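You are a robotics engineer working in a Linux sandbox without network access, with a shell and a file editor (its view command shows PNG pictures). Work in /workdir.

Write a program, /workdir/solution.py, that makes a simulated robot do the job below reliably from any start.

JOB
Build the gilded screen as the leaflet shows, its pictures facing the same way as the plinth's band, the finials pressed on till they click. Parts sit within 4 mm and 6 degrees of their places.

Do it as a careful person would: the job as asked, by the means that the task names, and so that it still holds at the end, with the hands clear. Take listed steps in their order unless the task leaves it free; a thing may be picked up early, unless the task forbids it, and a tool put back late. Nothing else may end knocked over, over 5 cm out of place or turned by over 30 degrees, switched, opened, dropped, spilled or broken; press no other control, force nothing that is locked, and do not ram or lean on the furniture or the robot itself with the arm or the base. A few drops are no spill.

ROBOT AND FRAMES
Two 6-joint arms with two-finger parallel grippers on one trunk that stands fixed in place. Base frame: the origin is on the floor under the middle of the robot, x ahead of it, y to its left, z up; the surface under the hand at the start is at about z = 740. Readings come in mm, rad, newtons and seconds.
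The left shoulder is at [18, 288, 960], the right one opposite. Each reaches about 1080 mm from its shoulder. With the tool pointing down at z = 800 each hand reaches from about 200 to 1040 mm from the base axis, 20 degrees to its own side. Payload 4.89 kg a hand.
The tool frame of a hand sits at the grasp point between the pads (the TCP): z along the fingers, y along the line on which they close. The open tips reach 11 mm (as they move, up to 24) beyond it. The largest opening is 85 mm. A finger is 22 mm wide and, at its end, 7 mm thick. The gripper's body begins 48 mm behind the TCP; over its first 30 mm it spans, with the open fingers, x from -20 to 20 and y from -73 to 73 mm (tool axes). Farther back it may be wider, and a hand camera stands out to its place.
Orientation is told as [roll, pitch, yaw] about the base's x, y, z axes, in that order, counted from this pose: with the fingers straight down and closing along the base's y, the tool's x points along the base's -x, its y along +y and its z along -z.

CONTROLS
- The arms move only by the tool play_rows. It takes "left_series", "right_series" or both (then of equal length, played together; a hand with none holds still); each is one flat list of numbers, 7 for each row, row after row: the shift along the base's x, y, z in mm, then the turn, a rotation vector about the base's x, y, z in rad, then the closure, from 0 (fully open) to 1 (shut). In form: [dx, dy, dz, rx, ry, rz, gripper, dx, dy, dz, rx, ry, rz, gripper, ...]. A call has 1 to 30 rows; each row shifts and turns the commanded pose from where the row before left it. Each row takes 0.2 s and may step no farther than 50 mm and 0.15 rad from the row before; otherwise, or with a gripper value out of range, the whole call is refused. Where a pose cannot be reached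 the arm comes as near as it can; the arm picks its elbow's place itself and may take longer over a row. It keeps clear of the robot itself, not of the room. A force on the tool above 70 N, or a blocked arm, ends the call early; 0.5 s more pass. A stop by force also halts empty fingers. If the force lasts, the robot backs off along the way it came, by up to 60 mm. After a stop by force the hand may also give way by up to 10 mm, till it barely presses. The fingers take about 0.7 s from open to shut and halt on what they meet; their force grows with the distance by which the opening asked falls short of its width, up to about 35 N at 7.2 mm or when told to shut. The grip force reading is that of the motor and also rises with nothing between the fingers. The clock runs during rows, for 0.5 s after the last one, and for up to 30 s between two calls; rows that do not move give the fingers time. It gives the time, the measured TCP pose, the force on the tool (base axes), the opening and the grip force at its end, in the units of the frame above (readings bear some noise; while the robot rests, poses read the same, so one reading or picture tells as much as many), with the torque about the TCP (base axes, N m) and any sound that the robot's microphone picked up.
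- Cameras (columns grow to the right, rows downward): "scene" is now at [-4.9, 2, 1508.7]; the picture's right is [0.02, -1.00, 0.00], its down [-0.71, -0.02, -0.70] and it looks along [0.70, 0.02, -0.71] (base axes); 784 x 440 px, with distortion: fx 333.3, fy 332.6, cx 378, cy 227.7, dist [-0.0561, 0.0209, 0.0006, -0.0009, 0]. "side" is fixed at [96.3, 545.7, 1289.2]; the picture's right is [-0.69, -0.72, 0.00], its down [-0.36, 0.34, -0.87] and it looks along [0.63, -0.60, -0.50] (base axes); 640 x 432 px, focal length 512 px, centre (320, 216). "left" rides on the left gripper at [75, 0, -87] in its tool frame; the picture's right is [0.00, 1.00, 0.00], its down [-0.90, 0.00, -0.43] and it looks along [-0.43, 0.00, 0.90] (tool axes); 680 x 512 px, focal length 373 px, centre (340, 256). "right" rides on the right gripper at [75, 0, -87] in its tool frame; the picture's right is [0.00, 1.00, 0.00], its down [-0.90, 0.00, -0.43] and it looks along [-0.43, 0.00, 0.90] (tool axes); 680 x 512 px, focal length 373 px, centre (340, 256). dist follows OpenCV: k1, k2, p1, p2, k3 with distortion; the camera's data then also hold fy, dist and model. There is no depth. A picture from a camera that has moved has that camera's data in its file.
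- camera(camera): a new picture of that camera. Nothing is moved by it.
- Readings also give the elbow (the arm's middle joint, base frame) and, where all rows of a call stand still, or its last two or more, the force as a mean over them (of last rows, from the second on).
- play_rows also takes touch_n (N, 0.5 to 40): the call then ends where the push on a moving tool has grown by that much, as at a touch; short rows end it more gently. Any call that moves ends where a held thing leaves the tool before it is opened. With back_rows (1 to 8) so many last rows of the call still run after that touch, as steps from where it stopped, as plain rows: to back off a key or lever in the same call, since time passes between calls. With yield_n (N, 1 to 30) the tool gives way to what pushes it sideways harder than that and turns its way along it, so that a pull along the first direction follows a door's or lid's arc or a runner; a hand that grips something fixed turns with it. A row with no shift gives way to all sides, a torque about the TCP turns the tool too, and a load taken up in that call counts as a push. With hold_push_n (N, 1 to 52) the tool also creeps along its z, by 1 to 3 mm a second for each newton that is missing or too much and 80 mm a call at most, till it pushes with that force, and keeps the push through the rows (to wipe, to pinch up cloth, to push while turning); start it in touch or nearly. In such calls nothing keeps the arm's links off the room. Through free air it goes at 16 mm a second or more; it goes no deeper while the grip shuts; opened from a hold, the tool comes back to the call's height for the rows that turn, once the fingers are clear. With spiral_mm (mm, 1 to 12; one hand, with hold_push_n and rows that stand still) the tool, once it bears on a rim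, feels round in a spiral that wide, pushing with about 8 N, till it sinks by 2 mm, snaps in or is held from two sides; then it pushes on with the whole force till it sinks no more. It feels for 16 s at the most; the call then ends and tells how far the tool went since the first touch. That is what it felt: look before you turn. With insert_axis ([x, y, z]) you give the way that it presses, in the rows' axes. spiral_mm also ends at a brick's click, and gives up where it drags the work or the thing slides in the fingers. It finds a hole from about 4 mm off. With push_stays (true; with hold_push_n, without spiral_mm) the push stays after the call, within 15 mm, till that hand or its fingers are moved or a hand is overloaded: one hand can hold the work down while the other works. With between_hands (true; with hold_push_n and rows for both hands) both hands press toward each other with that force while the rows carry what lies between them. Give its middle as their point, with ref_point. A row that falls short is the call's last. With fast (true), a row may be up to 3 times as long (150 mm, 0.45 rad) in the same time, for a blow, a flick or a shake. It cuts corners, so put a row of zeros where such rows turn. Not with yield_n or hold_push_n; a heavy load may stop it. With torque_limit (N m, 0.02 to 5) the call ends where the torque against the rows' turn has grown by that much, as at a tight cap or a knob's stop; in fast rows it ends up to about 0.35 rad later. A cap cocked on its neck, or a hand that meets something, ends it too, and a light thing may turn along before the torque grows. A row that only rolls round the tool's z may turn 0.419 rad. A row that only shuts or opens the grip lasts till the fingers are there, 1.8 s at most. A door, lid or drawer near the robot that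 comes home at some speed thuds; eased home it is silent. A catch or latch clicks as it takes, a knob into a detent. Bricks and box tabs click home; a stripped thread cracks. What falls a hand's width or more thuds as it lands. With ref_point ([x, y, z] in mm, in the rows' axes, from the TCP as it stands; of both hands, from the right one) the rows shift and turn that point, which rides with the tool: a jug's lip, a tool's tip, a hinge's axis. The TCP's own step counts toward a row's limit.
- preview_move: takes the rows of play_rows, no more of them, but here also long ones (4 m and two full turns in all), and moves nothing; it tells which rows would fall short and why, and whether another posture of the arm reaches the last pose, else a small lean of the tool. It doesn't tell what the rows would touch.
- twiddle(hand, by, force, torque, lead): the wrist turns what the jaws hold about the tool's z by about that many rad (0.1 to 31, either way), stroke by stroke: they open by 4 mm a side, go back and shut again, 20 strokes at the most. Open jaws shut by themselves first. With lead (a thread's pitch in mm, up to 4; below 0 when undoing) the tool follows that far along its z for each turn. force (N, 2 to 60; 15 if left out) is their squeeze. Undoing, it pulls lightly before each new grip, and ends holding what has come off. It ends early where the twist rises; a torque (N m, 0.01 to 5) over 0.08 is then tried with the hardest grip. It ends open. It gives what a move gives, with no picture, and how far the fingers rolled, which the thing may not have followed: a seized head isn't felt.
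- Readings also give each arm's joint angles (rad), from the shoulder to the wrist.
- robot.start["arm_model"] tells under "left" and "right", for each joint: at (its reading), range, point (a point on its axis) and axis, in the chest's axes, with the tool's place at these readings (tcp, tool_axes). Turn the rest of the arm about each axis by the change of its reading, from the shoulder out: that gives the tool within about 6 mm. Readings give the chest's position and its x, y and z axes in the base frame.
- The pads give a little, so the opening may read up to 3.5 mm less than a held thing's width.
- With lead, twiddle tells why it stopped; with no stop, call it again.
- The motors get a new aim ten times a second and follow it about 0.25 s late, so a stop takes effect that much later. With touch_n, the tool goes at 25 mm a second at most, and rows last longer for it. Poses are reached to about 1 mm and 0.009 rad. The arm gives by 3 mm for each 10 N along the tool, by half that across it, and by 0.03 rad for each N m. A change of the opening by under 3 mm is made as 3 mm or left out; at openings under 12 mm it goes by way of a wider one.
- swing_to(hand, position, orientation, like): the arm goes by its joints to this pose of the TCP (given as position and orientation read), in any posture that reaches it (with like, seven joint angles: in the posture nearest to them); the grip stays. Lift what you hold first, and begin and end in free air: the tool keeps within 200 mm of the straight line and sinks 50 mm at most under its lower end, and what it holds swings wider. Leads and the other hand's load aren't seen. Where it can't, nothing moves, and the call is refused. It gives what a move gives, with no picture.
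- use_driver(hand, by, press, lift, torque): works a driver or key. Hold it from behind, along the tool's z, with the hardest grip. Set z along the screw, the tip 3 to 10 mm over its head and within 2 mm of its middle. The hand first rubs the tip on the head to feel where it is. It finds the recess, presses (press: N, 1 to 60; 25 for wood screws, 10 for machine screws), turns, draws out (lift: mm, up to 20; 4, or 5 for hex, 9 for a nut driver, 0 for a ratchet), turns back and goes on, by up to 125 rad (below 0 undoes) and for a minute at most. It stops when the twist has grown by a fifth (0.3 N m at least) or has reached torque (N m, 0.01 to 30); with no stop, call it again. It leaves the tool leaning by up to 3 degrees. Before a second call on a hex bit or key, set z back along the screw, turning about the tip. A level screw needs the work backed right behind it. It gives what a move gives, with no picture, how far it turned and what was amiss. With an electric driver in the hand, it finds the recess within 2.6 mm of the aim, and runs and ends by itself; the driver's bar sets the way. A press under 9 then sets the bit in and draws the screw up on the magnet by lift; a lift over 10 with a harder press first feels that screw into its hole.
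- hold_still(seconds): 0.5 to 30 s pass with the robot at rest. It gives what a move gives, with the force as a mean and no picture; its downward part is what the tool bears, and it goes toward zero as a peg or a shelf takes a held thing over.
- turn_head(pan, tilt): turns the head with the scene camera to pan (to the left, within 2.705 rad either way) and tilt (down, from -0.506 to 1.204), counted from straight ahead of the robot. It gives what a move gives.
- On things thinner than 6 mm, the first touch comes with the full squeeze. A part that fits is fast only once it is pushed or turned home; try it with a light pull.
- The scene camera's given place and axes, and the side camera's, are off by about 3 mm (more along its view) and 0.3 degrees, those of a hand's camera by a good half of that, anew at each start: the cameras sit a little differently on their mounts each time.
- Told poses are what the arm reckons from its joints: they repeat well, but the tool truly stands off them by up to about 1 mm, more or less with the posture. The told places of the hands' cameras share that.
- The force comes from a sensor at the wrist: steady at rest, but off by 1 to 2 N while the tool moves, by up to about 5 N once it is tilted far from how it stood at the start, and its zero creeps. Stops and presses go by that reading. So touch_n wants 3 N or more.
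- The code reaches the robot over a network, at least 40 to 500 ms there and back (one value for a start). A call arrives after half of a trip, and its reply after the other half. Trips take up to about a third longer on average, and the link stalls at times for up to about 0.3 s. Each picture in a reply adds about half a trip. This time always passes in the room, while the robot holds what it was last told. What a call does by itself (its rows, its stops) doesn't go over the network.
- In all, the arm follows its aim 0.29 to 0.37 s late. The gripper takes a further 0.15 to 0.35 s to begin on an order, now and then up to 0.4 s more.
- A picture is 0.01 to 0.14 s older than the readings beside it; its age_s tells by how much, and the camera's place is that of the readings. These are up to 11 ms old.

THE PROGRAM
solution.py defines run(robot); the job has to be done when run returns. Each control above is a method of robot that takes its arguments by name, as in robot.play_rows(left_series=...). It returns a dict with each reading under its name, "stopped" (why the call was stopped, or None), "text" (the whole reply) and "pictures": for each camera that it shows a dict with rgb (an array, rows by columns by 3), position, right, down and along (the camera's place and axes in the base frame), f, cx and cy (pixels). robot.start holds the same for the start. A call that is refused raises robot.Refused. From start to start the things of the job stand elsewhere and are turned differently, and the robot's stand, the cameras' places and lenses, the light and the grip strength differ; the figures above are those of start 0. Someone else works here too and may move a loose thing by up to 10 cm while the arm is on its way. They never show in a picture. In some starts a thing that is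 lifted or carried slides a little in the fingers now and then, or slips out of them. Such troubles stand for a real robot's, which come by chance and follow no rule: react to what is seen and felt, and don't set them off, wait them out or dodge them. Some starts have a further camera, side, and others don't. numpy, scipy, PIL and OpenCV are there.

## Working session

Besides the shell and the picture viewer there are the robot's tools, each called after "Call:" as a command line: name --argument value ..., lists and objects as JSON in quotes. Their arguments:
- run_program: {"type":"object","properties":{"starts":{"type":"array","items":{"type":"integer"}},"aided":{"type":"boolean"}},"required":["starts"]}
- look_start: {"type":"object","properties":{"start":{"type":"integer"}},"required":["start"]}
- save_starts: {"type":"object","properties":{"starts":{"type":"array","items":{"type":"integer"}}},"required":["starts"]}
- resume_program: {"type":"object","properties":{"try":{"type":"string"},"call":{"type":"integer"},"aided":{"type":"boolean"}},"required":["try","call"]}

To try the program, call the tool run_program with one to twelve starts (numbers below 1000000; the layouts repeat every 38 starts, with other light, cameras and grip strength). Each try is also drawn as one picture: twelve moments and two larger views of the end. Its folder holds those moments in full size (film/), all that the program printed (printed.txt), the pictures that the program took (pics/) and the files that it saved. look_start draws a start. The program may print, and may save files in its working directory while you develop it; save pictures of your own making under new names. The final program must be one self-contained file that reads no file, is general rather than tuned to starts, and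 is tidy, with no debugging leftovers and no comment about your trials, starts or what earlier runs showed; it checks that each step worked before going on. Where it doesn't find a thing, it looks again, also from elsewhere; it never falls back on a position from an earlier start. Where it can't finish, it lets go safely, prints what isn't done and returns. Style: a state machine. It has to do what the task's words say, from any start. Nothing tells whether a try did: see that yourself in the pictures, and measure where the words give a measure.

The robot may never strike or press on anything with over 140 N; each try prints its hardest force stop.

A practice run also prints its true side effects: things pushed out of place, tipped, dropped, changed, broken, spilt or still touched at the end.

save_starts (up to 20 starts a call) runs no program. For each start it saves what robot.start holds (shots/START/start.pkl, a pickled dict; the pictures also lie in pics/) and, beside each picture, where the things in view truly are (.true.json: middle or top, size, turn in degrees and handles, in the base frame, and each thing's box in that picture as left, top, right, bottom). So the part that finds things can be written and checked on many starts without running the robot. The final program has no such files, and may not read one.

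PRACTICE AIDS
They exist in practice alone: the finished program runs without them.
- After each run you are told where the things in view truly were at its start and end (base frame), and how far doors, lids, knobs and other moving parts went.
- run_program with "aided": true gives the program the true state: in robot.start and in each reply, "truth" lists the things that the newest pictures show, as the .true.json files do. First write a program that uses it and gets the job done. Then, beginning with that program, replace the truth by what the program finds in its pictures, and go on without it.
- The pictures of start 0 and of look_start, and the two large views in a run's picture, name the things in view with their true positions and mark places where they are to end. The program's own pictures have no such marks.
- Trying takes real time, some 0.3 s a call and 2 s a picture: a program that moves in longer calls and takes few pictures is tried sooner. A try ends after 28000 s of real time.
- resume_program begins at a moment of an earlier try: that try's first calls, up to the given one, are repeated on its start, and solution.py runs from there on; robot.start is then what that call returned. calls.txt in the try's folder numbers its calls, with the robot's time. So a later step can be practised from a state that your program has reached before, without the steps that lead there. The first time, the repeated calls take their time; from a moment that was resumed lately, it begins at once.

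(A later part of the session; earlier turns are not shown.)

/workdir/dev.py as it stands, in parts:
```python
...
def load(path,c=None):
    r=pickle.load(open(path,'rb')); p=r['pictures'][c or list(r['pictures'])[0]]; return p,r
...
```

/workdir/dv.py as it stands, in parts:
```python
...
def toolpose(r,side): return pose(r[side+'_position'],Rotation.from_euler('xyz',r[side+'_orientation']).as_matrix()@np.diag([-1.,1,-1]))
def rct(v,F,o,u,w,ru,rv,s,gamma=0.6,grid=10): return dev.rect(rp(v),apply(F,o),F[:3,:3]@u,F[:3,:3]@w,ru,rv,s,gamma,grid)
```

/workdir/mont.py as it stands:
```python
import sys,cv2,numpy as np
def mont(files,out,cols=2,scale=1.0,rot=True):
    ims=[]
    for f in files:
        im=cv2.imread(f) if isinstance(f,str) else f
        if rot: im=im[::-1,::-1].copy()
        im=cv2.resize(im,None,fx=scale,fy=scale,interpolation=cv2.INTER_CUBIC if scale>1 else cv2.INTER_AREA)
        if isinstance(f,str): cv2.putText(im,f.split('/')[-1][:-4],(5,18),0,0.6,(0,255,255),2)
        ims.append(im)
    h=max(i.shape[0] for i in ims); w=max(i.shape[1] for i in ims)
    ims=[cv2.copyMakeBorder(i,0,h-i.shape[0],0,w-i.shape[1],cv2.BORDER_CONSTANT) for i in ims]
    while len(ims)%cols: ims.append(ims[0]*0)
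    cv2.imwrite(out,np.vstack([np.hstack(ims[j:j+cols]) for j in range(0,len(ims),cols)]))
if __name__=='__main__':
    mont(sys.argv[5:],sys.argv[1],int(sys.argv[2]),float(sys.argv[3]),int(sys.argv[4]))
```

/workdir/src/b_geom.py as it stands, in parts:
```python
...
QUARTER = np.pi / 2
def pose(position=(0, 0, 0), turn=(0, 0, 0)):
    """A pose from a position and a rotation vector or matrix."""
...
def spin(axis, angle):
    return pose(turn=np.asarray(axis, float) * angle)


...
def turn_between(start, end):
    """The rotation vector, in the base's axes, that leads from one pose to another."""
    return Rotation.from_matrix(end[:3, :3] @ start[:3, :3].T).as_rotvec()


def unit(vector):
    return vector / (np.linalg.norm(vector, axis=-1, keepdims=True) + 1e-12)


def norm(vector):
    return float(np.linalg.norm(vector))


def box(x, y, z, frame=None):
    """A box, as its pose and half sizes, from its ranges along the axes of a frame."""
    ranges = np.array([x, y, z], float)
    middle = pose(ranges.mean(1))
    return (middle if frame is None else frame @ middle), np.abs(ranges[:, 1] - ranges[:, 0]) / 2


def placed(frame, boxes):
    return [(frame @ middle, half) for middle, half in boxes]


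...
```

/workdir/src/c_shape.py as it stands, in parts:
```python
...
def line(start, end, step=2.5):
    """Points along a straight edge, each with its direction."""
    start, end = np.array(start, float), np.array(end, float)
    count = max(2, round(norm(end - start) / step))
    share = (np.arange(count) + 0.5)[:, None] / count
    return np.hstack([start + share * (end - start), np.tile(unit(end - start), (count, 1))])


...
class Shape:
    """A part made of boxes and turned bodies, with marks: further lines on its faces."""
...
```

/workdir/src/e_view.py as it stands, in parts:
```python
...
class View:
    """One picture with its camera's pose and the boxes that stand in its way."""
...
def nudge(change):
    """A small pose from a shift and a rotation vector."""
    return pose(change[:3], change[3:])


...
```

View /workdir/start0/pics/000_scene.png

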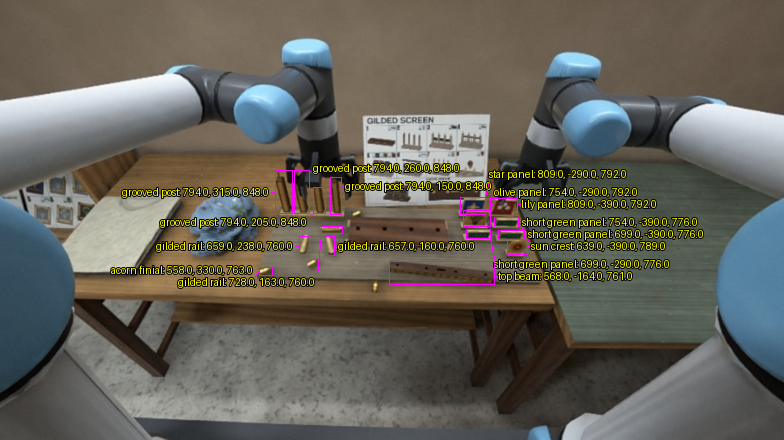

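View /workdir/start0/pics/000_side.png

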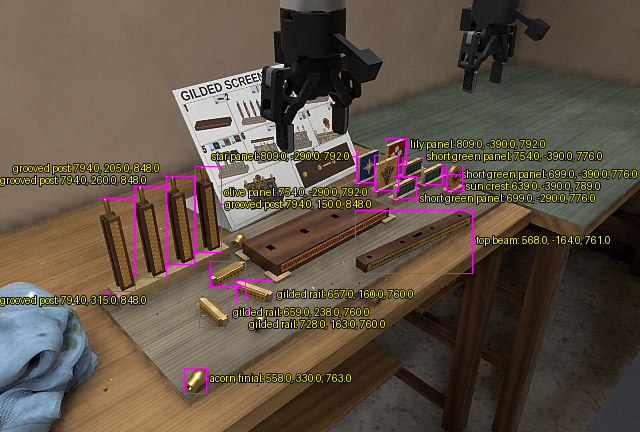

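```bash
cd /workdir && ls runs/005_start0 runs/004_start0; cat solution.py; cat t3.py t4.py t6.py t7.py t8.py
```

```text
runs/004_start0:
a.pkl
a_left.png
b0.pkl
b0_left.png
b1.pkl
b1_left.png
b2.pkl
b2_left.png
b3.pkl
b3_left.png
c0.pkl
c0_left.png
c1.pkl
c1_left.png
c2.pkl
c2_left.png
c3.pkl
c3_left.png
c4.pkl
c4_left.png
c5.pkl
c5_left.png
calls.txt
d0.pkl
d0_right.png
d1.pkl
d1_right.png
film
film.png
pics
printed.txt
solution.py

runs/005_start0:
calls.txt
film
film.png
g0.pkl
g0_right.png
g1.pkl
g1_right.png
g2.pkl
g2_right.png
g3.pkl
g3_right.png
g4.pkl
g4_right.png
leaf0.pkl
leaf0_left.png
leaf1.pkl
leaf1_left.png
p0.pkl
p0_left.png
p1.pkl
p1_left.png
p2.pkl
p2_left.png
p3.pkl
p3_left.png
p4.pkl
p4_left.png
p5.pkl
p5_left.png
p6.pkl
p6_left.png
p7.pkl
p7_left.png
pics
post0.pkl
post0_left.png
post1.pkl
post1_left.png
post2.pkl
post2_left.png
printed.txt
rail0.pkl
rail0_left.png
rail1.pkl
rail1_left.png
rail2.pkl
rail2_left.png
solution.py
import numpy as np, cv2, time, pickle
from scipy.spatial.transform import Rotation as Rot
R0 = np.diag([-1.0, 1.0, -1.0])
def rpy(r,p,y): return Rot.from_euler('xyz',[r,p,y]).as_matrix() @ R0
class Arm:
    def __init__(s, robot, side):
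        s.robot=robot; s.side=side; s.last=robot.start
        s.p=np.array(robot.start[side+'_position'],float); s.R=rpy(*robot.start[side+'_orientation']); s.g=0.0
    def go(s,p,R=None,g=None,step=45,rstep=0.14,**kw):
        p=np.array(p,float); R=s.R if R is None else R; g=s.g if g is None else g
        rv=Rot.from_matrix(R@s.R.T).as_rotvec(); d=p-s.p
        n=int(max(1,np.ceil(np.linalg.norm(d)/step),np.ceil(np.linalg.norm(rv)/rstep)))
        rows=[[*(d/n),*(rv/n),g]]*n
        for i in range(0,n,30):
            r=s.robot.play_rows(**{s.side+'_series':[float(x) for row in rows[i:i+30] for x in row]},**kw)
        s.p,s.R,s.g=p,R,g; s.last=r
        return r
def save(r,name):
    for c,p in r['pictures'].items():
        cv2.imwrite(f'{name}_{c}.png',p['rgb'][:,:,::-1])
    pickle.dump(r,open(name+'.pkl','wb'))
def shot(robot,c,name):
    robot.hold_still(seconds=0.5)
    r=robot.camera(camera=c); r.update({k:v for k,v in robot.hold_still(seconds=0.5).items() if k!='pictures'}); save(r,name)
def run(robot):
    L=Arm(robot,'left'); R=Arm(robot,'right')
    R.go([560,-450,1050])
    # plinth from many yaws
    i=0
    for p,o in [([720,-45,920],(0,0,0)),([720,-20,920],(0,0,np.pi/2)),([720,-70,920],(0,0,-np.pi/2)),([720,-45,940],(0,0.3,-2.4)),([720,40,860],(0,0,0)),([720,40,860],(0,0,-np.pi/2)),([720,-130,860],(0,0,0)),([690,-45,880],(0,-0.5,0))]:
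        L.go([L.p[0],L.p[1],1000]); L.go([p[0],p[1],1000],rpy(*o)); L.go(p); shot(robot,'left',f'p{i}'); i+=1
    # leaflet close
    L.go([700,-45,1020],rpy(0,-0.7,0))
    L.go([915,-150,965],rpy(0,-0.6,0)); shot(robot,'left','leaf0')
    L.go([850,-20,1020]);L.go([850,-20,850],rpy(0,-0.6,0)); shot(robot,'left','leaf1')
    L.go([800,-20,1020]); L.go([660,200,1020],rpy(0,0,0))
    L.go([660,200,800]); shot(robot,'left','rail0')
    L.go([660,200,850]); L.go([660,200,830],rpy(0,-0.7,-np.pi/2)); shot(robot,'left','rail1')
    L.go([660,200,850],rpy(0,0,0)); L.go([690,165,800],rpy(0,-0.6,0)); shot(robot,'left','rail2')
    L.go([600,200,1020],rpy(0,0,0))
    # post
    L.go([794,150,1020],rpy(0,0,np.pi/2),0.4); shot(robot,'left','post0')
    L.go([794,150,890]); shot(robot,'left','post1')
    print(L.go(L.p,g=1.0)['text'])
    print(L.go([794,150,1000])['text']); shot(robot,'left','post2')
    L.go([600,0,1050],rpy(0,0,0)); 
    R.go([600,-150,1100],rpy(0,0,np.pi/2)); R.go([600,-150,1130],rpy(0,-1.15,np.pi/2)); shot(robot,'right','g0')
    R.go([600,-90,1000],rpy(0,-1.15,np.pi/2)); shot(robot,'right','g1')
    R.go([600,-90,1150],rpy(0,-1.15,np.pi/2)); shot(robot,'right','g2')
    R.go([600,-200,1150]); L.go([600,0,1050],rpy(0,0,-np.pi/2)); R.go([600,-150,1150]);shot(robot,'right','g3')
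    R.go([600,-90,1000]); shot(robot,'right','g4')
from dv import *
D='runs/005_start0/'
vs=[View(pic(D+f'p{i}.pkl')) for i in range(8)]
def sq(y,a,b,z=0): 
    c=[(-a,y-b,z),(a,y-b,z),(a,y+b,z),(-a,y+b,z)]
    return np.vstack([line(c[i],c[(i+1)%4],1.5) for i in range(4)])
def mks(a,b,pitch): return Shape(marks=[sq(pitch*k,a,b) for k in(-1.5,-.5,.5,1.5)])
fr=pose((713,-45,783))
for a,b,pitch in [(8.5,6,82),(8.5,6,82.5),(8.5,6,83),(8.5,6,83.5),(8.5,6,84),(8.5,6,82)]:
    sh=mks(a,b,pitch)
    terms=[(v,sh,(),lambda x,v=v: inverse(v.told@nudge(x[6:]))@fr@nudge(x[:6])) for v in vs]
    x,m=adjust(terms,[10,10,10,.03,.03,.03,5,5,5,.01,.01,.01],(10,10,8,8,6,6,4,3,3,2,2,1.5,1.5))
    print(a,b,pitch,np.round((fr@nudge(x[:6]))[:3,3],2),np.round(x[3:6],4),np.round(x[6:9],2),np.round(x[9:],4),np.round(m[:,0]/m[:,1],2),round(m[:,0].sum()/m[:,1].sum(),3))
for v in vs: v.camera=v.told@nudge(x[6:])
fr=fr@nudge(x[:6])
for v in vs:
    f2,q=refine(sh,fr,[v],[3,3,3,1e-4,1e-4,.01]); print(np.round(f2[:3,3]-fr[:3,3],2),round(q,2))
np.save('cal005.npy',nudge(x[6:])); np.save('pl005.npy',fr)
from dv import *
D='runs/005_start0/'; cal=np.load('cal005.npy'); pl=np.load('pl005.npy')
def V(n):
    r=pickle.load(open(D+n+'.pkl','rb')); return View(r['pictures']['left'],cal),toolpose(r,'left')
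v,T=V('p4'); print(np.round(inverse(T)@v.told,4)); print(np.round(inverse(T)@v.camera,4))
ims=[rct(v,T,(0,42.6,0),X,-Z,(-20,20),(-20,35),12,0.4,5),rct(v,T,(0,-42.6,0),X,-Z,(-20,20),(-20,35),12,0.4,5),rct(v,T,(11,0,0),Y,-Z,(30,70),(-20,35),12,0.4,5),rct(v,T,(11,0,0),Y,-Z,(-70,-30),(-20,35),12,0.4,5)]
a=np.hstack(ims)
v,T=V('p0'); b=rct(v,pl,(0,0,0),-Y,X,(-160,160),(-55,55),6)
cv2.imwrite('v/a.png',np.vstack([a,b[:,:a.shape[1]]]))
from dv import *
cal={'left':nudge(np.array([3.1,1.5,-4.1,0,.001,.0015]))}
def V(n,c='left'):
    return View(pic('runs/'+n+'.pkl'),cal[c])
I=np.eye(4)
if __name__=='__main__':
    v=V('004_start0/c1')
    a=rct(v,I,(783,0,0),-Y,Z,(-235,-120),(745,945),5.5)
    v=V('005_start0/post1')
    b=rct(v,I,(794,150,906),X,Y,(-18,18),(-18,18),14,0.45,2)
    v=V('004_start0/c2')
    c=rct(v,I,(794,205,906),X,Y,(-18,18),(-18,18),14,0.45,2)
    v=V('005_start0/rail0')
    d=rct(v,I,(659,238,768),X,Y,(-42,42),(-15,15),10,0.7,5)
    v=V('005_start0/rail1')
    e=rct(v,I,(659,247,760),X,Z,(-42,42),(-12,12),10,0.7,5)
    v=V('004_start0/c5')
    F=pose((558,330,763),Z*np.radians(111))
    f=rct(v,F,(0,0,0),X,Y,(-25,25),(-25,25),11,0.7,5)
    im=np.zeros((1100,633+504+840,3),np.uint8)
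    def put(i,x,y): im[y:y+i.shape[0],x:x+i.shape[1]]=i
    put(a,0,0);put(b,633,0);put(c,633,510);put(d,1137,0);put(e,1137,300);put(f,1137,545)
    cv2.imwrite('v/a.png',im)
from t6 import *
def fin(pr): return Shape(lathes=[Lathe([(0,0)]+pr+[(35,0)],pose((0,0,-17.5)))])
prof=[(0,9),(12,9),(15,10),(19,10.5),(22,9.9),(26,7.8),(30,4.8)]
views=[V(n) for n in ['004_start0/c5','004_start0/c0','004_start0/c1','004_start0/c4','004_start0/c2','005_start0/rail0','005_start0/rail1','005_start0/p1','005_start0/p3','005_start0/p5','005_start0/post1','005_start0/p4','004_start0/c3','005_start0/leaf1']]
sh=fin(prof); out=[]
R=[]
for c in [(558,330,763),(598,185,763),(515,25,751),(803,95,763)]:
    frames=[pose(c)@spin(Z,a)@spin(Y,np.radians(85)) for a in np.arange(24)*np.pi/12]
    vs=[v for v in views if v.sees(np.array([c],float))[0]]
    r=scan(sh,frames,lattice((X,30,2),(Y,30,2)),vs,2)
    f,q=refine(sh,r[0][1],vs,[5,5,5,.2,.2,.2],reaches=(5,4,3,3,2,2,1.5)); print(np.round(f[:3,3],1),np.round(f[:3,2],2),round(r[0][0],2),round(q,2),len(vs))
    for v in vs:
        f2,q=refine(sh,f,[v],[1,1,.3,.02,.02,.05])
        if q<0.45: continue
        if len(out)<12: out.append(cv2.resize(overlay(v,[(sh,f2)],6,pad=8),(400,400)))
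        p,n=v.outline(sh,f2); px=v.project(apply(f2,p))
        rad=unit(p*(1,1,0)); s=((v.project(apply(f2,p+rad))-px)*n).sum(1)
        o,cl=v.nearest_edges(px,n,3)
        for a,b,c_,d in zip(p,o,cl,s):
            if abs(d)>1 and c_>.5: R.append((a[2]+17.5,np.hypot(*a[:2])+b/d))
R=np.array(R)
for z in np.unique(np.round(R[:,0],1)):
    m=np.abs(R[:,0]-z)<.06; print(z,round(np.median(R[m,1]),2),m.sum(),end=' | ')
mont(out,'v/a.png',4,1,False)
from t6 import *
import t5
t5.data[:]=t5.data[1:2]; t5.run(); v=t5.data[0][0]; cal['right']=inverse(v.told)@v.camera
v=V('004_start0/d1','right')
a=rct(v,I,(635,-390,0),-Y,Z,(-35,35),(745,830),7,0.7,5)
b=rct(v,I,(695,-290,0),-Y,Z,(-45,45),(745,830),7,0.7,5)
v=V('004_start0/d0','right')
c=rct(v,I,(699,-290,767),-Y,X,(-45,45),(-25,25),7,0.7,5)
v=V('004_start0/c4')
F=pose((568,-164,770),Z*np.radians(-97))
d=rct(v,F,(0,0,0),X,Y,(-150,50),(-20,20),9.5,0.6,5)
v=View(pickle.load(open('shots/0/start.pkl','rb'))['pictures']['left'],cal['left'])
e=rct(v,I,(713,-45,752),-Y,X,(-560,200),(-250,260),1.25,0.7,50)
v=View(pickle.load(open('shots/0/start.pkl','rb'))['pictures']['right'],cal['right'])
f=rct(v,I,(713,-45,752),-Y,X,(-200,560),(-250,260),1.25,0.7,50)
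im=np.zeros((595+380+640,1900,3),np.uint8)
def put(i,x,y): im[y:y+i.shape[0],x:x+i.shape[1]]=i
put(a,0,0);put(b,490,0);put(c,1120,0);put(d,0,595);put(e,0,975);put(f,950,975)
cv2.imwrite('v/a.png',im)
```

```bash
cd /workdir && python mont.py v/a.png 3 0.9 0 runs/005_start0/p0_left.png runs/005_start0/p4_left.png runs/005_start0/post1_left.png runs/005_start0/post2_left.png runs/005_start0/g0_right.png runs/005_start0/g1_right.png runs/005_start0/g3_right.png runs/005_start0/g4_right.png runs/005_start0/leaf1_left.png
```

```text
(no output)
```

View /workdir/v/a.png

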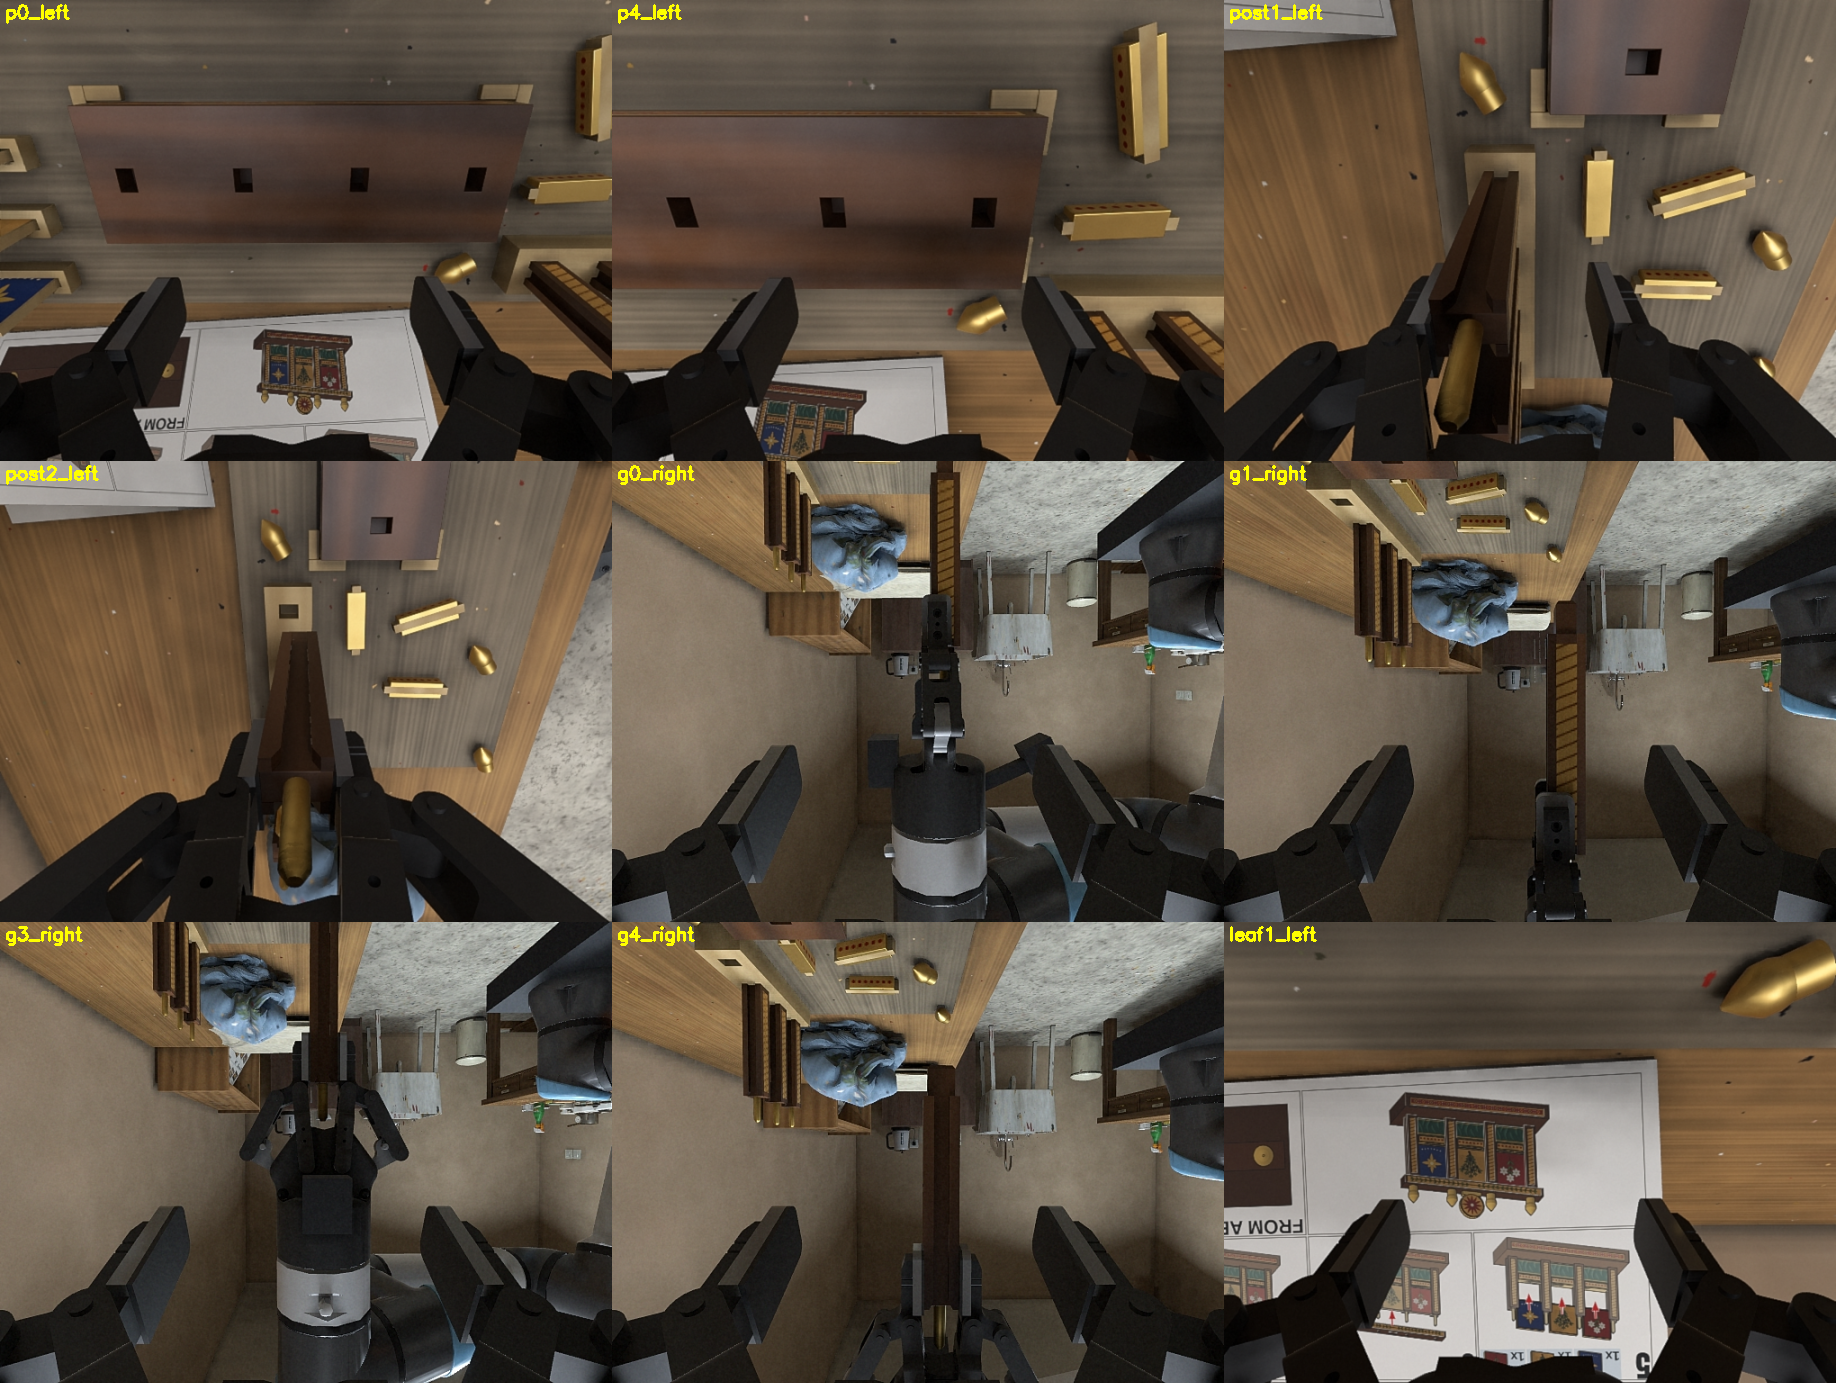

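```bash
cd /workdir && python -c "
import pickle,numpy as np
s=pickle.load(open('shots/0/start.pkl','rb'))
print([k for k in s])
for side in ('left','right'):
    m=s['arm_model'][side]
    print(side, type(m))
    print(m)
for i in range(0,38,4):
    s=pickle.load(open(f'shots/{i}/start.pkl','rb')); print(i,s['left_position'],s['right_position'],s['chest position'],s['head pan, tilt'],list(s['pictures']))
"; sed -n 1,12p runs/005_start0/calls.txt; cat runs/005_start0/printed.txt | cut -c1-900
```

```text
['stopped', 'text', 'time_s', 'left_position', 'left_orientation', 'left_wrist_force', 'left_torque', 'left_width', 'left_finger_force', 'left_joint angles', 'left_elbow', 'right_position', 'right_orientation', 'right_wrist_force', 'right_torque', 'right_width', 'right_finger_force', 'right_joint angles', 'right_elbow', 'chest position', 'chest axes', 'head pan, tilt', 'pictures', 'arm_model']
left <class 'dict'>
{'at': [0.30718, 0.16232, 0.0, 1.61687, 1.78006, 1.57027, 0.30613], 'range': [[-2.96706, 2.96706], [-1.65806, 1.95477], [0.0, 0.0], [0.03491, 2.86234], [-1.15192, 4.76475], [-2.96706, 2.96706], [-3.05433, 3.05433]], 'point': [[60.0, 420.0, 0.0], [18.3, 288.5, 0.0], [18.3, 288.5, 0.0], [123.4, 392.6, 419.4], [489.0, 276.6, 338.3], [450.6, 155.6, 338.3], [546.0, 125.3, 238.4]], 'axis': [[0.0, 0.0, -1.0], [0.3023, 0.9532, 0.0], [0.0, 0.0, 0.0], [0.3023, 0.9532, 0.0], [-0.3023, -0.9532, 0.0], [0.9532, -0.3023, 0.001], [-0.0008, 0.0008, 1.0]], 'slides': [False, False, False, False, False, False, False], 'tcp': [546.1, 125.1, 96.4], 'tool_axes': [[-1.0, 0.0009, -0.0008], [0.0009, 1.0, -0.0008], [0.0008, -0.0008, -1.0]]}
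right <class 'dict'>
{'at': [-0.04485, 0.03997, 0.0, 1.79664, 1.83731, 1.57115, -0.04451], 'range': [[-2.96706, 2.96706], [-1.65806, 1.95477], [0.0, 0.0], [0.03491, 2.86234], [-1.15192, 4.76475], [-2.96706, 2.96706], [-3.05433, 3.05433]], 'point': [[60.0, -420.0, 0.0], [66.2, -282.1, 0.0], [66.2, -282.1, 0.0], [77.3, -413.8, 424.7], [455.1, -430.8, 321.7], [460.8, -303.9, 321.7], [560.8, -308.4, 221.8]], 'axis': [[0.0, 0.0, 1.0], [0.0449, 0.999, 0.0], [0.0, 0.0, 0.0], [0.0449, 0.999, 0.0], [-0.0449, -0.999, 0.0], [-0.999, 0.0449, -0.0008], [0.0008, -0.0004, -1.0]], 'slides': [False, False, False, False, False, False, False], 'tcp': [560.9, -308.5, 79.7], 'tool_axes': [[-1.0, 0.0004, -0.0008], [0.0004, 1.0, -0.0004], [0.0008, -0.0004, -1.0]]}
0 [546.0, 125.2, 1056.7] [561.1, -308.6, 1039.7] [0.1, -0.1, 960.2] [0.024, 0.789] ['scene', 'right', 'left', 'side']
4 [615.7, 288.9, 1077.0] [515.1, -221.7, 1092.1] [-0.1, 0.0, 960.1] [-0.031, 0.812] ['scene', 'right', 'left', 'side']
8 [593.6, 273.0, 1007.7] [526.1, -192.6, 1096.6] [-0.2, 0.0, 960.1] [0.126, 0.845] ['scene', 'right', 'left', 'side']
12 [547.7, 279.9, 1100.2] [660.1, -278.1, 1011.4] [-0.1, -0.2, 960.1] [0.134, 0.883] ['scene', 'right', 'left', 'side']
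16 [543.3, 138.6, 1106.9] [638.4, -370.5, 1031.9] [0.1, 0.0, 960.1] [-0.03, 0.796] ['scene', 'right', 'left', 'side']
20 [585.3, 216.6, 1029.9] [521.6, -300.5, 1024.1] [0.1, 0.1, 959.9] [0.014, 0.855] ['scene', 'right', 'left', 'side']
24 [546.9, 122.5, 1033.6] [653.4, -354.4, 1035.5] [0.1, 0.1, 960.1] [-0.084, 0.84] ['scene', 'right', 'left', 'side']
28 [577.5, 329.9, 1025.1] [626.6, -213.2, 1016.7] [-0.1, -0.1, 959.9] [0.035, 0.888] ['scene', 'right', 'left', 'side']
32 [542.2, 142.5, 1017.8] [523.4, -347.6, 1060.9] [0.0, -0.1, 960.0] [-0.122, 0.869] ['scene', 'right', 'left', 'side']
36 [553.2, 90.8, 1103.8] [544.8, -347.8, 1068.0] [-0.2, -0.1, 959.9] [-0.108, 0.937] ['scene', 'right', 'left', 'side']
1 1.5 s play_rows
2 2.7 s play_rows
3 4.6 s play_rows
4 5.8 s play_rows
5 6.9 s hold_still
6 7.0 s camera
7 8.2 s hold_still
8 9.3 s play_rows
9 12.5 s play_rows
10 13.6 s play_rows
11 14.7 s hold_still
12 14.8 s camera
time_s: 115.0
left_position: [780.9, 157.1, 895.2]
left_orientation: [-0.035, -0.007, 1.573]
left_wrist_force: [9.5, -0.6, 2.0]
left_mean force: [4.96, -0.22, 0.94]
left_torque: [0.01, -0.83, 0.03]
left_width: 23.6
left_finger_force: 33.9
left_joint angles: [0.178, 0.73, 0.0, 1.215, 1.977, 1.585, 1.751]
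left_elbow: [337.0, 363.0, 1277.2]
right_position: [559.7, -449.9, 1050.2]
right_orientation: [0.0, 0.0, 0.0]
right_wrist_force: [-0.2, 0.3, -0.3]
right_mean force: [-0.04, 0.37, -0.33]
right_torque: [-0.04, -0.03, -0.01]
right_width: 85.2
right_finger_force: 0.1
right_joint angles: [-0.33, 0.003, 0.0, 1.806, 1.81, 1.571, -0.33]
right_elbow: [62.9, -414.1, 1385.0]
left joints allow a turn about the tool's z of: [4.712, -1.222]
chest position: [0.3, -0.1, 960.2]
chest axes: [[1.0, 0.0, -0.0002], [0.0, 1.0, 0.0], [0.0002, 0.0, 1.0]]
head pan, tilt: [0.024, 0.789]
time_s: 116.4
left_position: [777.1, 156.4, 1003.9]
left_orientation: [-0.004, -0.009, 1.571]
left_wrist_force: [-0.2, -0.1, 0.0]
left_torque: [0.03, -0.01, 0.0]
left_width: 22.1
left_finger_force: 35.1
left_joint angles: [0.178, 0.668, 0.0, 1.026, 1.695, 1.58, 1.751]
left_elbow: [318.0, 366.0, 1294.0]
right_position: [559.4, -449.9, 1050.3]
right_orientation: [0.0, 0.0, 0.0]
right_wrist_force: [-0.3, 0.1, -0.3]
right_torque: [-0.02, -0.04, 0.01]
right_width: 85.2
right_finger_force: 0.0
right_joint angles: [-0.33, 0.003, 0.0, 1.806, 1.81, 1.571, -0.33]
right_elbow: [62.9, -414.1, 1385.0]
left joints allow a turn about the tool's z of: [4.712, -1.222]
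chest position: [0.0, -0.1, 960.2]
chest axes: [[1.0, 0.0, 0.0001], [0.0, 1.0, 0.0], [-0.0001, 0.0, 1.0]]
head pan, tilt: [0.024, 0.789]
```

```bash
cd /workdir && cat > t10.py <<'E'
from dv import *
ims=[]
for n,u in (('g3',Y),('g4',Y),('g0',X),('g1',X)):
    r=pickle.load(open(f'runs/005_start0/{n}.pkl','rb')); v=View(r['pictures']['right'],nudge(np.array([.06,-.9,.16,0,0,0]))); T=toolpose(r,'left')
    w=Y if u is X else X
    side=np.sign((v.eye-T[:3,3])@(T[:3,:3]@w))
    ims.append(rct(v,T,w*side*11,u,-Z,(-80,80) if u is Y else (-60,110),(-30,150) if n in('g3','g0') else (-30,150),3,0.4,10))
cv2.imwrite('v/a.png',np.hstack(ims))
E
python t10.py
```

```text
(no output)
```

View /workdir/v/a.png

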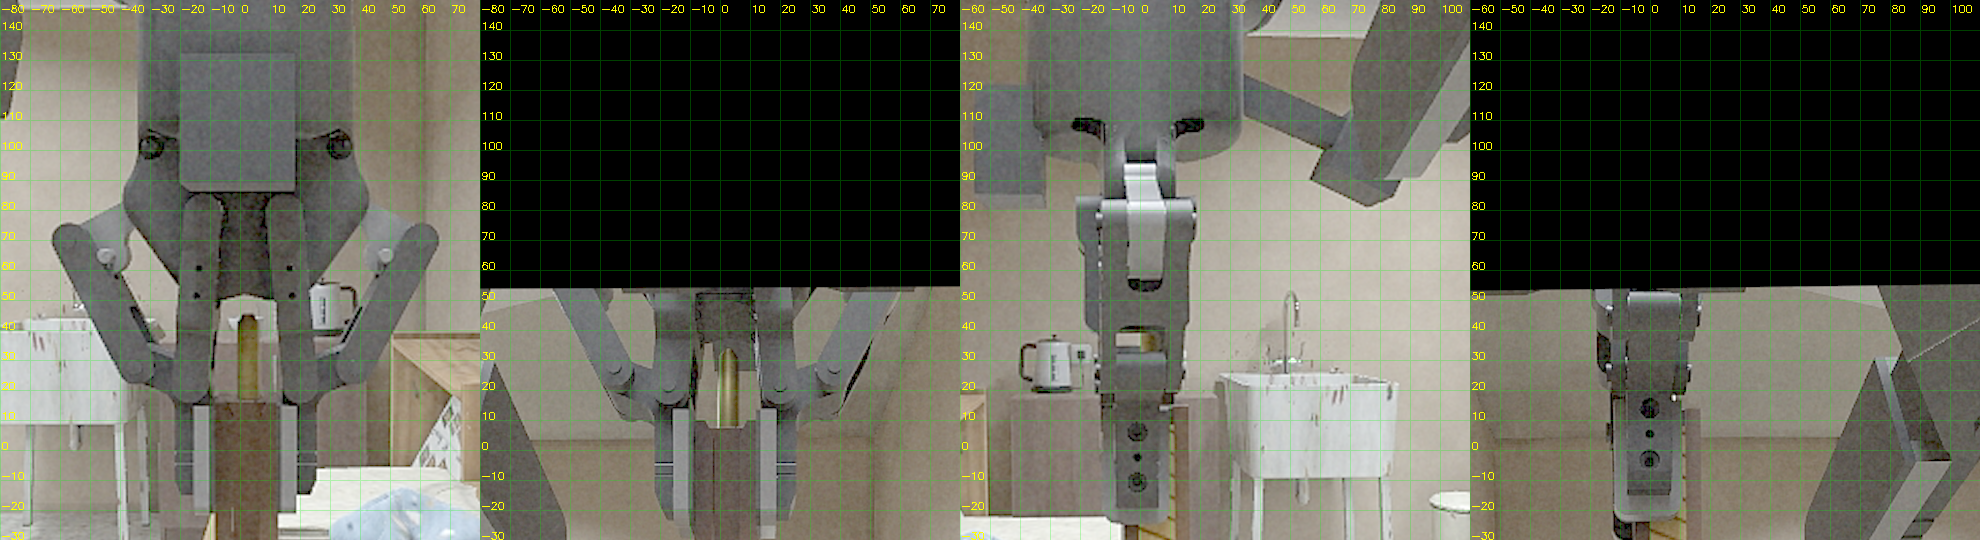

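```bash
cd /workdir && cat >> src/b_geom.py <<'E'


def gaps(movers, obstacles):
    """How far each moving box is at least from the nearest obstacle; below 0 where they overlap."""
    (first, half), (second, other) = (map(np.array, zip(*boxes)) for boxes in (movers, obstacles))
    turn = first[:, None, :3, :3].swapaxes(2, 3) @ second[:, :3, :3]
    apart = (second[:, :3, 3] - first[:, None, :3, 3]) @ first[:, :3, :3]
    half, other = np.broadcast_arrays(half[:, None], other)
    result = np.full(apart.shape[:2], -np.inf)
    for beyond in (np.abs(apart) - half - np.einsum('abij,abj->abi', np.abs(turn), other),
                   np.abs(np.einsum('abi,abij->abj', apart, turn)) - other
                   - np.einsum('abi,abij->abj', half, np.abs(turn))):
        result = np.maximum(result, np.linalg.norm(np.maximum(beyond, 0), axis=2)
                            + np.minimum(beyond.max(2), 0))
    near = result < 25
    axes = unit(np.cross(np.eye(3)[:, None], turn[near].swapaxes(1, 2)[:, None]).reshape(-1, 9, 3))
    beyond = (np.abs(axes @ apart[near][..., None]) - np.abs(axes) @ half[near][..., None]
              - np.abs(axes @ turn[near]) @ other[near][..., None])[..., 0]
    beyond[np.linalg.norm(axes, axis=2) < 0.5] = -np.inf
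    result[near] = np.maximum(result[near], beyond.max(1, initial=-np.inf))
    return result.min(1)


def facing(position, along, across):
    """The pose whose z points along one direction, with its y as near as can be to another."""
    side = unit(np.cross(across, along))
    return pose(position, np.stack([side, np.cross(along, side), along], 1))


def heading(angle):
    return np.array([np.cos(angle), np.sin(angle), 0.0])


def angle_between(first, second):
    return float(np.arccos(np.clip(first @ second, -1, 1)))
E
cat > src/d_arm.py <<'E'


# ------------------------------------------------------------------ the robot's build

WIDEST = 85.0
CAMERA = np.array([75.0, 0.0, -87.0])


def finger_tip(opening):
    """How far the finger tips reach beyond the TCP."""
    return np.sqrt(57.15 ** 2 - (opening / 2 - 6) ** 2) - 33


def finger_boxes(opening):
    """The fingers and their linkage, in the tool's frame."""
    pad, tip, outer = opening / 2, finger_tip(opening), 63 + opening / 8
    boxes = [box((-20, 20), (-outer, outer), (-90, -48))]
    for side in (-1, 1):
        boxes += [box((-11, 11), side * np.array([pad, pad + 7.5]), (tip - 38, tip)),
                  box((-8, 8), side * np.array([pad + 7, pad + 14]), (tip - 38, tip - 6)),
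                  box((-17, 17), side * np.array([pad, pad + 32]), (tip - 55, tip - 36)),
                  box((-20, 20), side * np.array([pad, (pad + 36 + outer) / 2]), (-60, tip - 54))]
    return boxes


HAND_BOXES = [box((-38, 38), (-38, 38), (-200, -97)), box((-56, 30), (-17, 17), (-128, -84)),
              box((30, 104), (-19, 19), (-135, -81))]


def pad_marks(opening):
    """The lines on the finger pads by which a hand's camera is calibrated."""
    pad, tip = opening / 2, finger_tip(opening)
    marks = []
    for side in (-1, 1):
        marks += [line((x, side * (pad + y), tip - 35.5), (x, side * (pad + y), tip - 5), 1.5)
                  for x, y in ((-10.9, 0), (11, 1.3), (11, 6.6))]
        marks += [line((-6, side * pad, tip), (6, side * pad, tip), 1.5),
                  line((-9, side * pad, tip - 37.5), (9, side * pad, tip - 37.5), 2),
                  line((11, side * (pad + 1.8), tip - 37.5), (11, side * (pad + 6.1), tip - 37.5), 0.7)]
    return Shape(marks=marks)


def link(start, end, across, radius):
    """A box round one link of an arm."""
    frame = facing((start + end) / 2, unit(end - start), across)
    return frame, np.array([radius, radius, norm(end - start) / 2 + radius])


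class Arm:
    """Where the links of one arm stand for a pose of its tool, with the elbow up."""

    UPPER, FORE, WRIST, HAND, OFFSET = 425.0, 392.0, 100.0, 242.0, 134.0

    def __init__(self, base):
        self.base = base
        self.offset = -np.sign(base[1]) * self.OFFSET

    def wrist(self, position, along):
        """The wrist's centre, the axis of the elbow, and the tool's x when it is not twisted."""
        centre = position - self.HAND * along
        x, y, _ = centre - self.base
        across = heading(np.arctan2(y, x) - np.arcsin(self.offset / max(np.hypot(x, y), 150)) + QUARTER)
        return centre, across, unit(np.cross(across, along))

    def twist(self, tool):
        _, _, zero = self.wrist(tool[:3, 3], tool[:3, 2])
        return np.arctan2(-zero @ tool[:3, 1], zero @ tool[:3, 0])

    def spare(self, tool):
        """About how many mm the pose lies inside what the arm reaches in this posture."""
        centre, across, zero = self.wrist(tool[:3, 3], tool[:3, 2])
        reach = norm(centre + self.WRIST * zero - self.base - self.offset * across)
        return min(self.UPPER + self.FORE - 6 - reach, reach - 260, centre[0] - 240,
                   300 * (2.98 - abs(self.twist(tool))), 600 * (0.92 - abs(across @ tool[:3, 2])),
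                   300 * (0.3 - tool[2, 2]))

    def boxes(self, tool):
        centre, across, zero = self.wrist(tool[:3, 3], tool[:3, 2])
        knuckle = centre + self.WRIST * zero
        end = knuckle - self.offset * across
        reach, ahead = norm(end - self.base), unit(end - self.base)
        foot = min((self.UPPER ** 2 - self.FORE ** 2 + reach ** 2) / (2 * reach), self.UPPER)
        elbow = self.base + foot * ahead + np.sqrt(self.UPPER ** 2 - foot ** 2) * np.cross(ahead, across)
        inward = self.offset * across
        return [link(centre, centre + 30 * tool[:3, 2], zero, 44), link(centre, knuckle, across, 44),
                link(knuckle, end, zero, 44), link(elbow, end, across, 48),
                link(self.base + inward, elbow + inward, across, 62)]

    def path(self, start, goal, step, turn=0.13):
        """Poses on a straight line, turning the way that keeps the wrist within its range."""
        swing = unit(np.cross(start[:3, 2], goal[:3, 2])) * angle_between(start[:3, 2], goal[:3, 2])
        first, last = self.twist(start), self.twist(goal)
        count = 1 + int(norm(goal[:3, 3] - start[:3, 3]) / step)
        while True:
            poses = [start]
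            for share in np.arange(1, count + 1) / count:
                position = start[:3, 3] + share * (goal[:3, 3] - start[:3, 3])
                along = pose(turn=share * swing)[:3, :3] @ start[:3, 2]
                zero = self.wrist(position, along)[2]
                poses.append(facing(position, along, np.cross(along, zero))
                             @ spin(Z, first + share * (last - first)))
            most = max(norm(turn_between(a, b)) for a, b in zip(poses, poses[1:]))
            if most <= turn or count > 150:
                return poses[1:]
            count = int(count * most / turn) + 1
E
cat > t11.py <<'E'
from dv import *
import timeit
s=pickle.load(open('shots/0/start.pkl','rb'))
for n in ['p0','p1','p3','p7','leaf0','rail1','g0']:
    r=pickle.load(open(f'runs/005_start0/{n}.pkl','rb'))
    for side in('left','right'):
        a=Arm(np.array(s['arm_model'][side]['point'][0])+s['chest position']); T=toolpose(r,side)
        b=a.boxes(T); f,h=b[4]; e=f[:3,3]+f[:3,2]*(h[2]-62)
        print(n,side,round(a.twist(T),3),r[side+'_joint angles'][6],round(a.spare(T)),np.round(e-r[side+'_elbow'],1))
for f in (lambda:a.spare(T),lambda:a.boxes(T),lambda:finger_boxes(20),lambda:gaps(b*30,b*10),lambda:a.path(T,pose((600,0,900),Y*np.pi),20)): print(timeit.timeit(f,number=50)/50*1e3)
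print(finger_tip(85.2),finger_tip(0),finger_tip(22))
E
python t11.py
```

```text
p0 left -0.446 0.447 86 [ -55.3 -114.5    0.2]
p0 right -0.331 -0.33 246 [ 41.6 120.4   0.2]
p1 left -1.987 1.986 101 [ -51.2 -116.1    0.4]
p1 right -0.331 -0.33 246 [ 41.6 120.4   0.2]
p3 left 1.877 -1.878 98 [ -64.3 -109.8    0.5]
p3 right -0.331 -0.33 246 [ 41.6 120.4   0.2]
p7 left -0.486 0.487 214 [ -65.4 -108.9    0.5]
p7 right -0.331 -0.33 246 [ 41.6 120.4   0.2]
leaf0 left -0.444 0.443 -6 [ -64.7 -109.1    2.5]
leaf0 right -0.331 -0.33 246 [ 41.7 120.4   0.2]
rail1 left 1.746 -1.745 167 [  16.5 -125.8    0.5]
rail1 right -0.331 -0.33 246 [ 41.8 120.4   0.2]
g0 left -0.466 0.466 166 [ -57.3 -113.3    0.4]
g0 right -1.944 -1.944 11 [ 20.  125.3   0.3]
0.05891039999823988
0.28630038000301283
0.10675240000182384
6.779513379997297
4.568459540000731
10.89262466519859 23.834166660557273 23.93085718659082
```

```bash
cd /workdir && cat > src/f_hand.py <<'E'


# ------------------------------------------------------------------ moving a hand

class Trouble(Exception):
    """A step did not go as planned; the job looks again and makes a new plan."""


class Link:
    """Calls the robot's controls and keeps its newest readings."""

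    def __init__(self, robot):
        self.robot = robot
        self.readings = dict(robot.start)

    def call(self, control, **arguments):
        reply = getattr(self.robot, control)(**arguments)
        self.readings.update(reply)
        return reply


class Hand:
    """One arm with its gripper, its camera and the part that it holds."""

    def __init__(self, side, link):
        self.side, self.link = side, link
        start = link.readings
        self.arm = Arm(np.add(start['arm_model'][side]['point'][0], start['chest position']))
        self.asked = WIDEST
        self.correction = np.eye(4)
        self.part, self.grip = None, None

    def reading(self, name):
        return np.array(self.link.readings[f'{self.side}_{name}'], float)

    @property
    def tool(self):
        turn = Rotation.from_euler('xyz', self.reading('orientation')).as_matrix()
        return pose(self.reading('position'), turn * (-1, 1, -1))

    @property
    def opening(self):
        return float(np.clip(self.reading('width'), 0, WIDEST))

    def boxes(self, tool, opening):
        return placed(tool, finger_boxes(opening) + HAND_BOXES) + self.arm.boxes(tool)

    def load(self, tool):
        return placed(tool @ self.grip, self.part.kind.shape.hull) if self.part else []

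    def play(self, poses, **options):
        """Moves through poses, one to a row, and comes to rest; returns the last reply."""
        poses = [self.tool] + poses + (poses[-1:] or [self.tool])
        rows = [[*(b[:3, 3] - a[:3, 3]), *turn_between(a, b), 1 - self.asked / WIDEST]
                for a, b in zip(poses, poses[1:])]
        for first in range(0, len(rows), 30):
            series = np.ravel(rows[first:first + 30]).tolist()
            reply = self.link.call('play_rows', **{f'{self.side}_series': series}, **options)
            if reply['stopped']:
                break
        return reply

    def move(self, *goals, step=40.0):
        """Goes straight from goal to goal through free air."""
        poses = [self.tool]
        for goal in goals:
            poses += self.arm.path(poses[-1], goal, step)
        reply = self.play(poses[1:])
        if reply['stopped'] or norm(self.tool[:3, 3] - goals[-1][:3, 3]) > 10:
            raise Trouble(f'the {self.side} hand was stopped: {reply["stopped"]}')

    def settle(self, goal):
        """Creeps up to a pose that is near."""
        for _ in range(3):
            if norm(self.tool[:3, 3] - goal[:3, 3]) < 0.25 and norm(turn_between(self.tool, goal)) < 0.002:
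                break
            self.move(goal, step=10)

    def feel(self, goal, force, step=4.0):
        """Goes toward a pose till the push has grown by force; returns how many mm are left."""
        self.play(self.arm.path(self.tool, goal, step, 0.04), touch_n=force)
        return norm(self.tool[:3, 3] - goal[:3, 3])

    def open_to(self, opening):
        self.asked = float(np.clip(opening, 0, WIDEST))
        self.play([self.tool] * 2)
E
cat > solution_x.py <<'E'
def run(robot):
    import pickle
    link=Link(robot); H={s:Hand(s,link) for s in('left','right')}
    T=robot.start['truth']; T=T['things'] if isinstance(T,dict) else T
    P=np.array([t for t in T if t['name']=='sun crest'][0]['centre'])-[639,-390,789]+[714,-45,782]
    link.call('camera',camera='scene')
    def down(p,pitch=0,yaw=0): return pose(p,Rotation.from_euler('xyz',[0,pitch,yaw]).as_matrix()*(-1,1,-1))
    H['right'].move(down((500,-480,1080)))
    for side,ys in(('left',(380,190,0)),('right',(-380,-190))):
        h=H[side]
        for k,y in enumerate(ys):
            for x in ((-150,50) if k%2==0 else (50,-150)):
                g=down(P+(x,y,225),0.1)
                print(side,x,y,round(h.arm.spare(g)))
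                try: h.move(g)
                except Trouble as e: print(e)
                link.call('camera',camera=side)
        h.move(down((500,480*(1 if side=='left' else -1),1080)))
    link.call('camera',camera='scene')
    print(robot.preview_move(left_series=[900,0,0,0,0,0,0]))
E
cat src/[a-y]_*.py solution_x.py > solution.py
```

```text
(no output)
```

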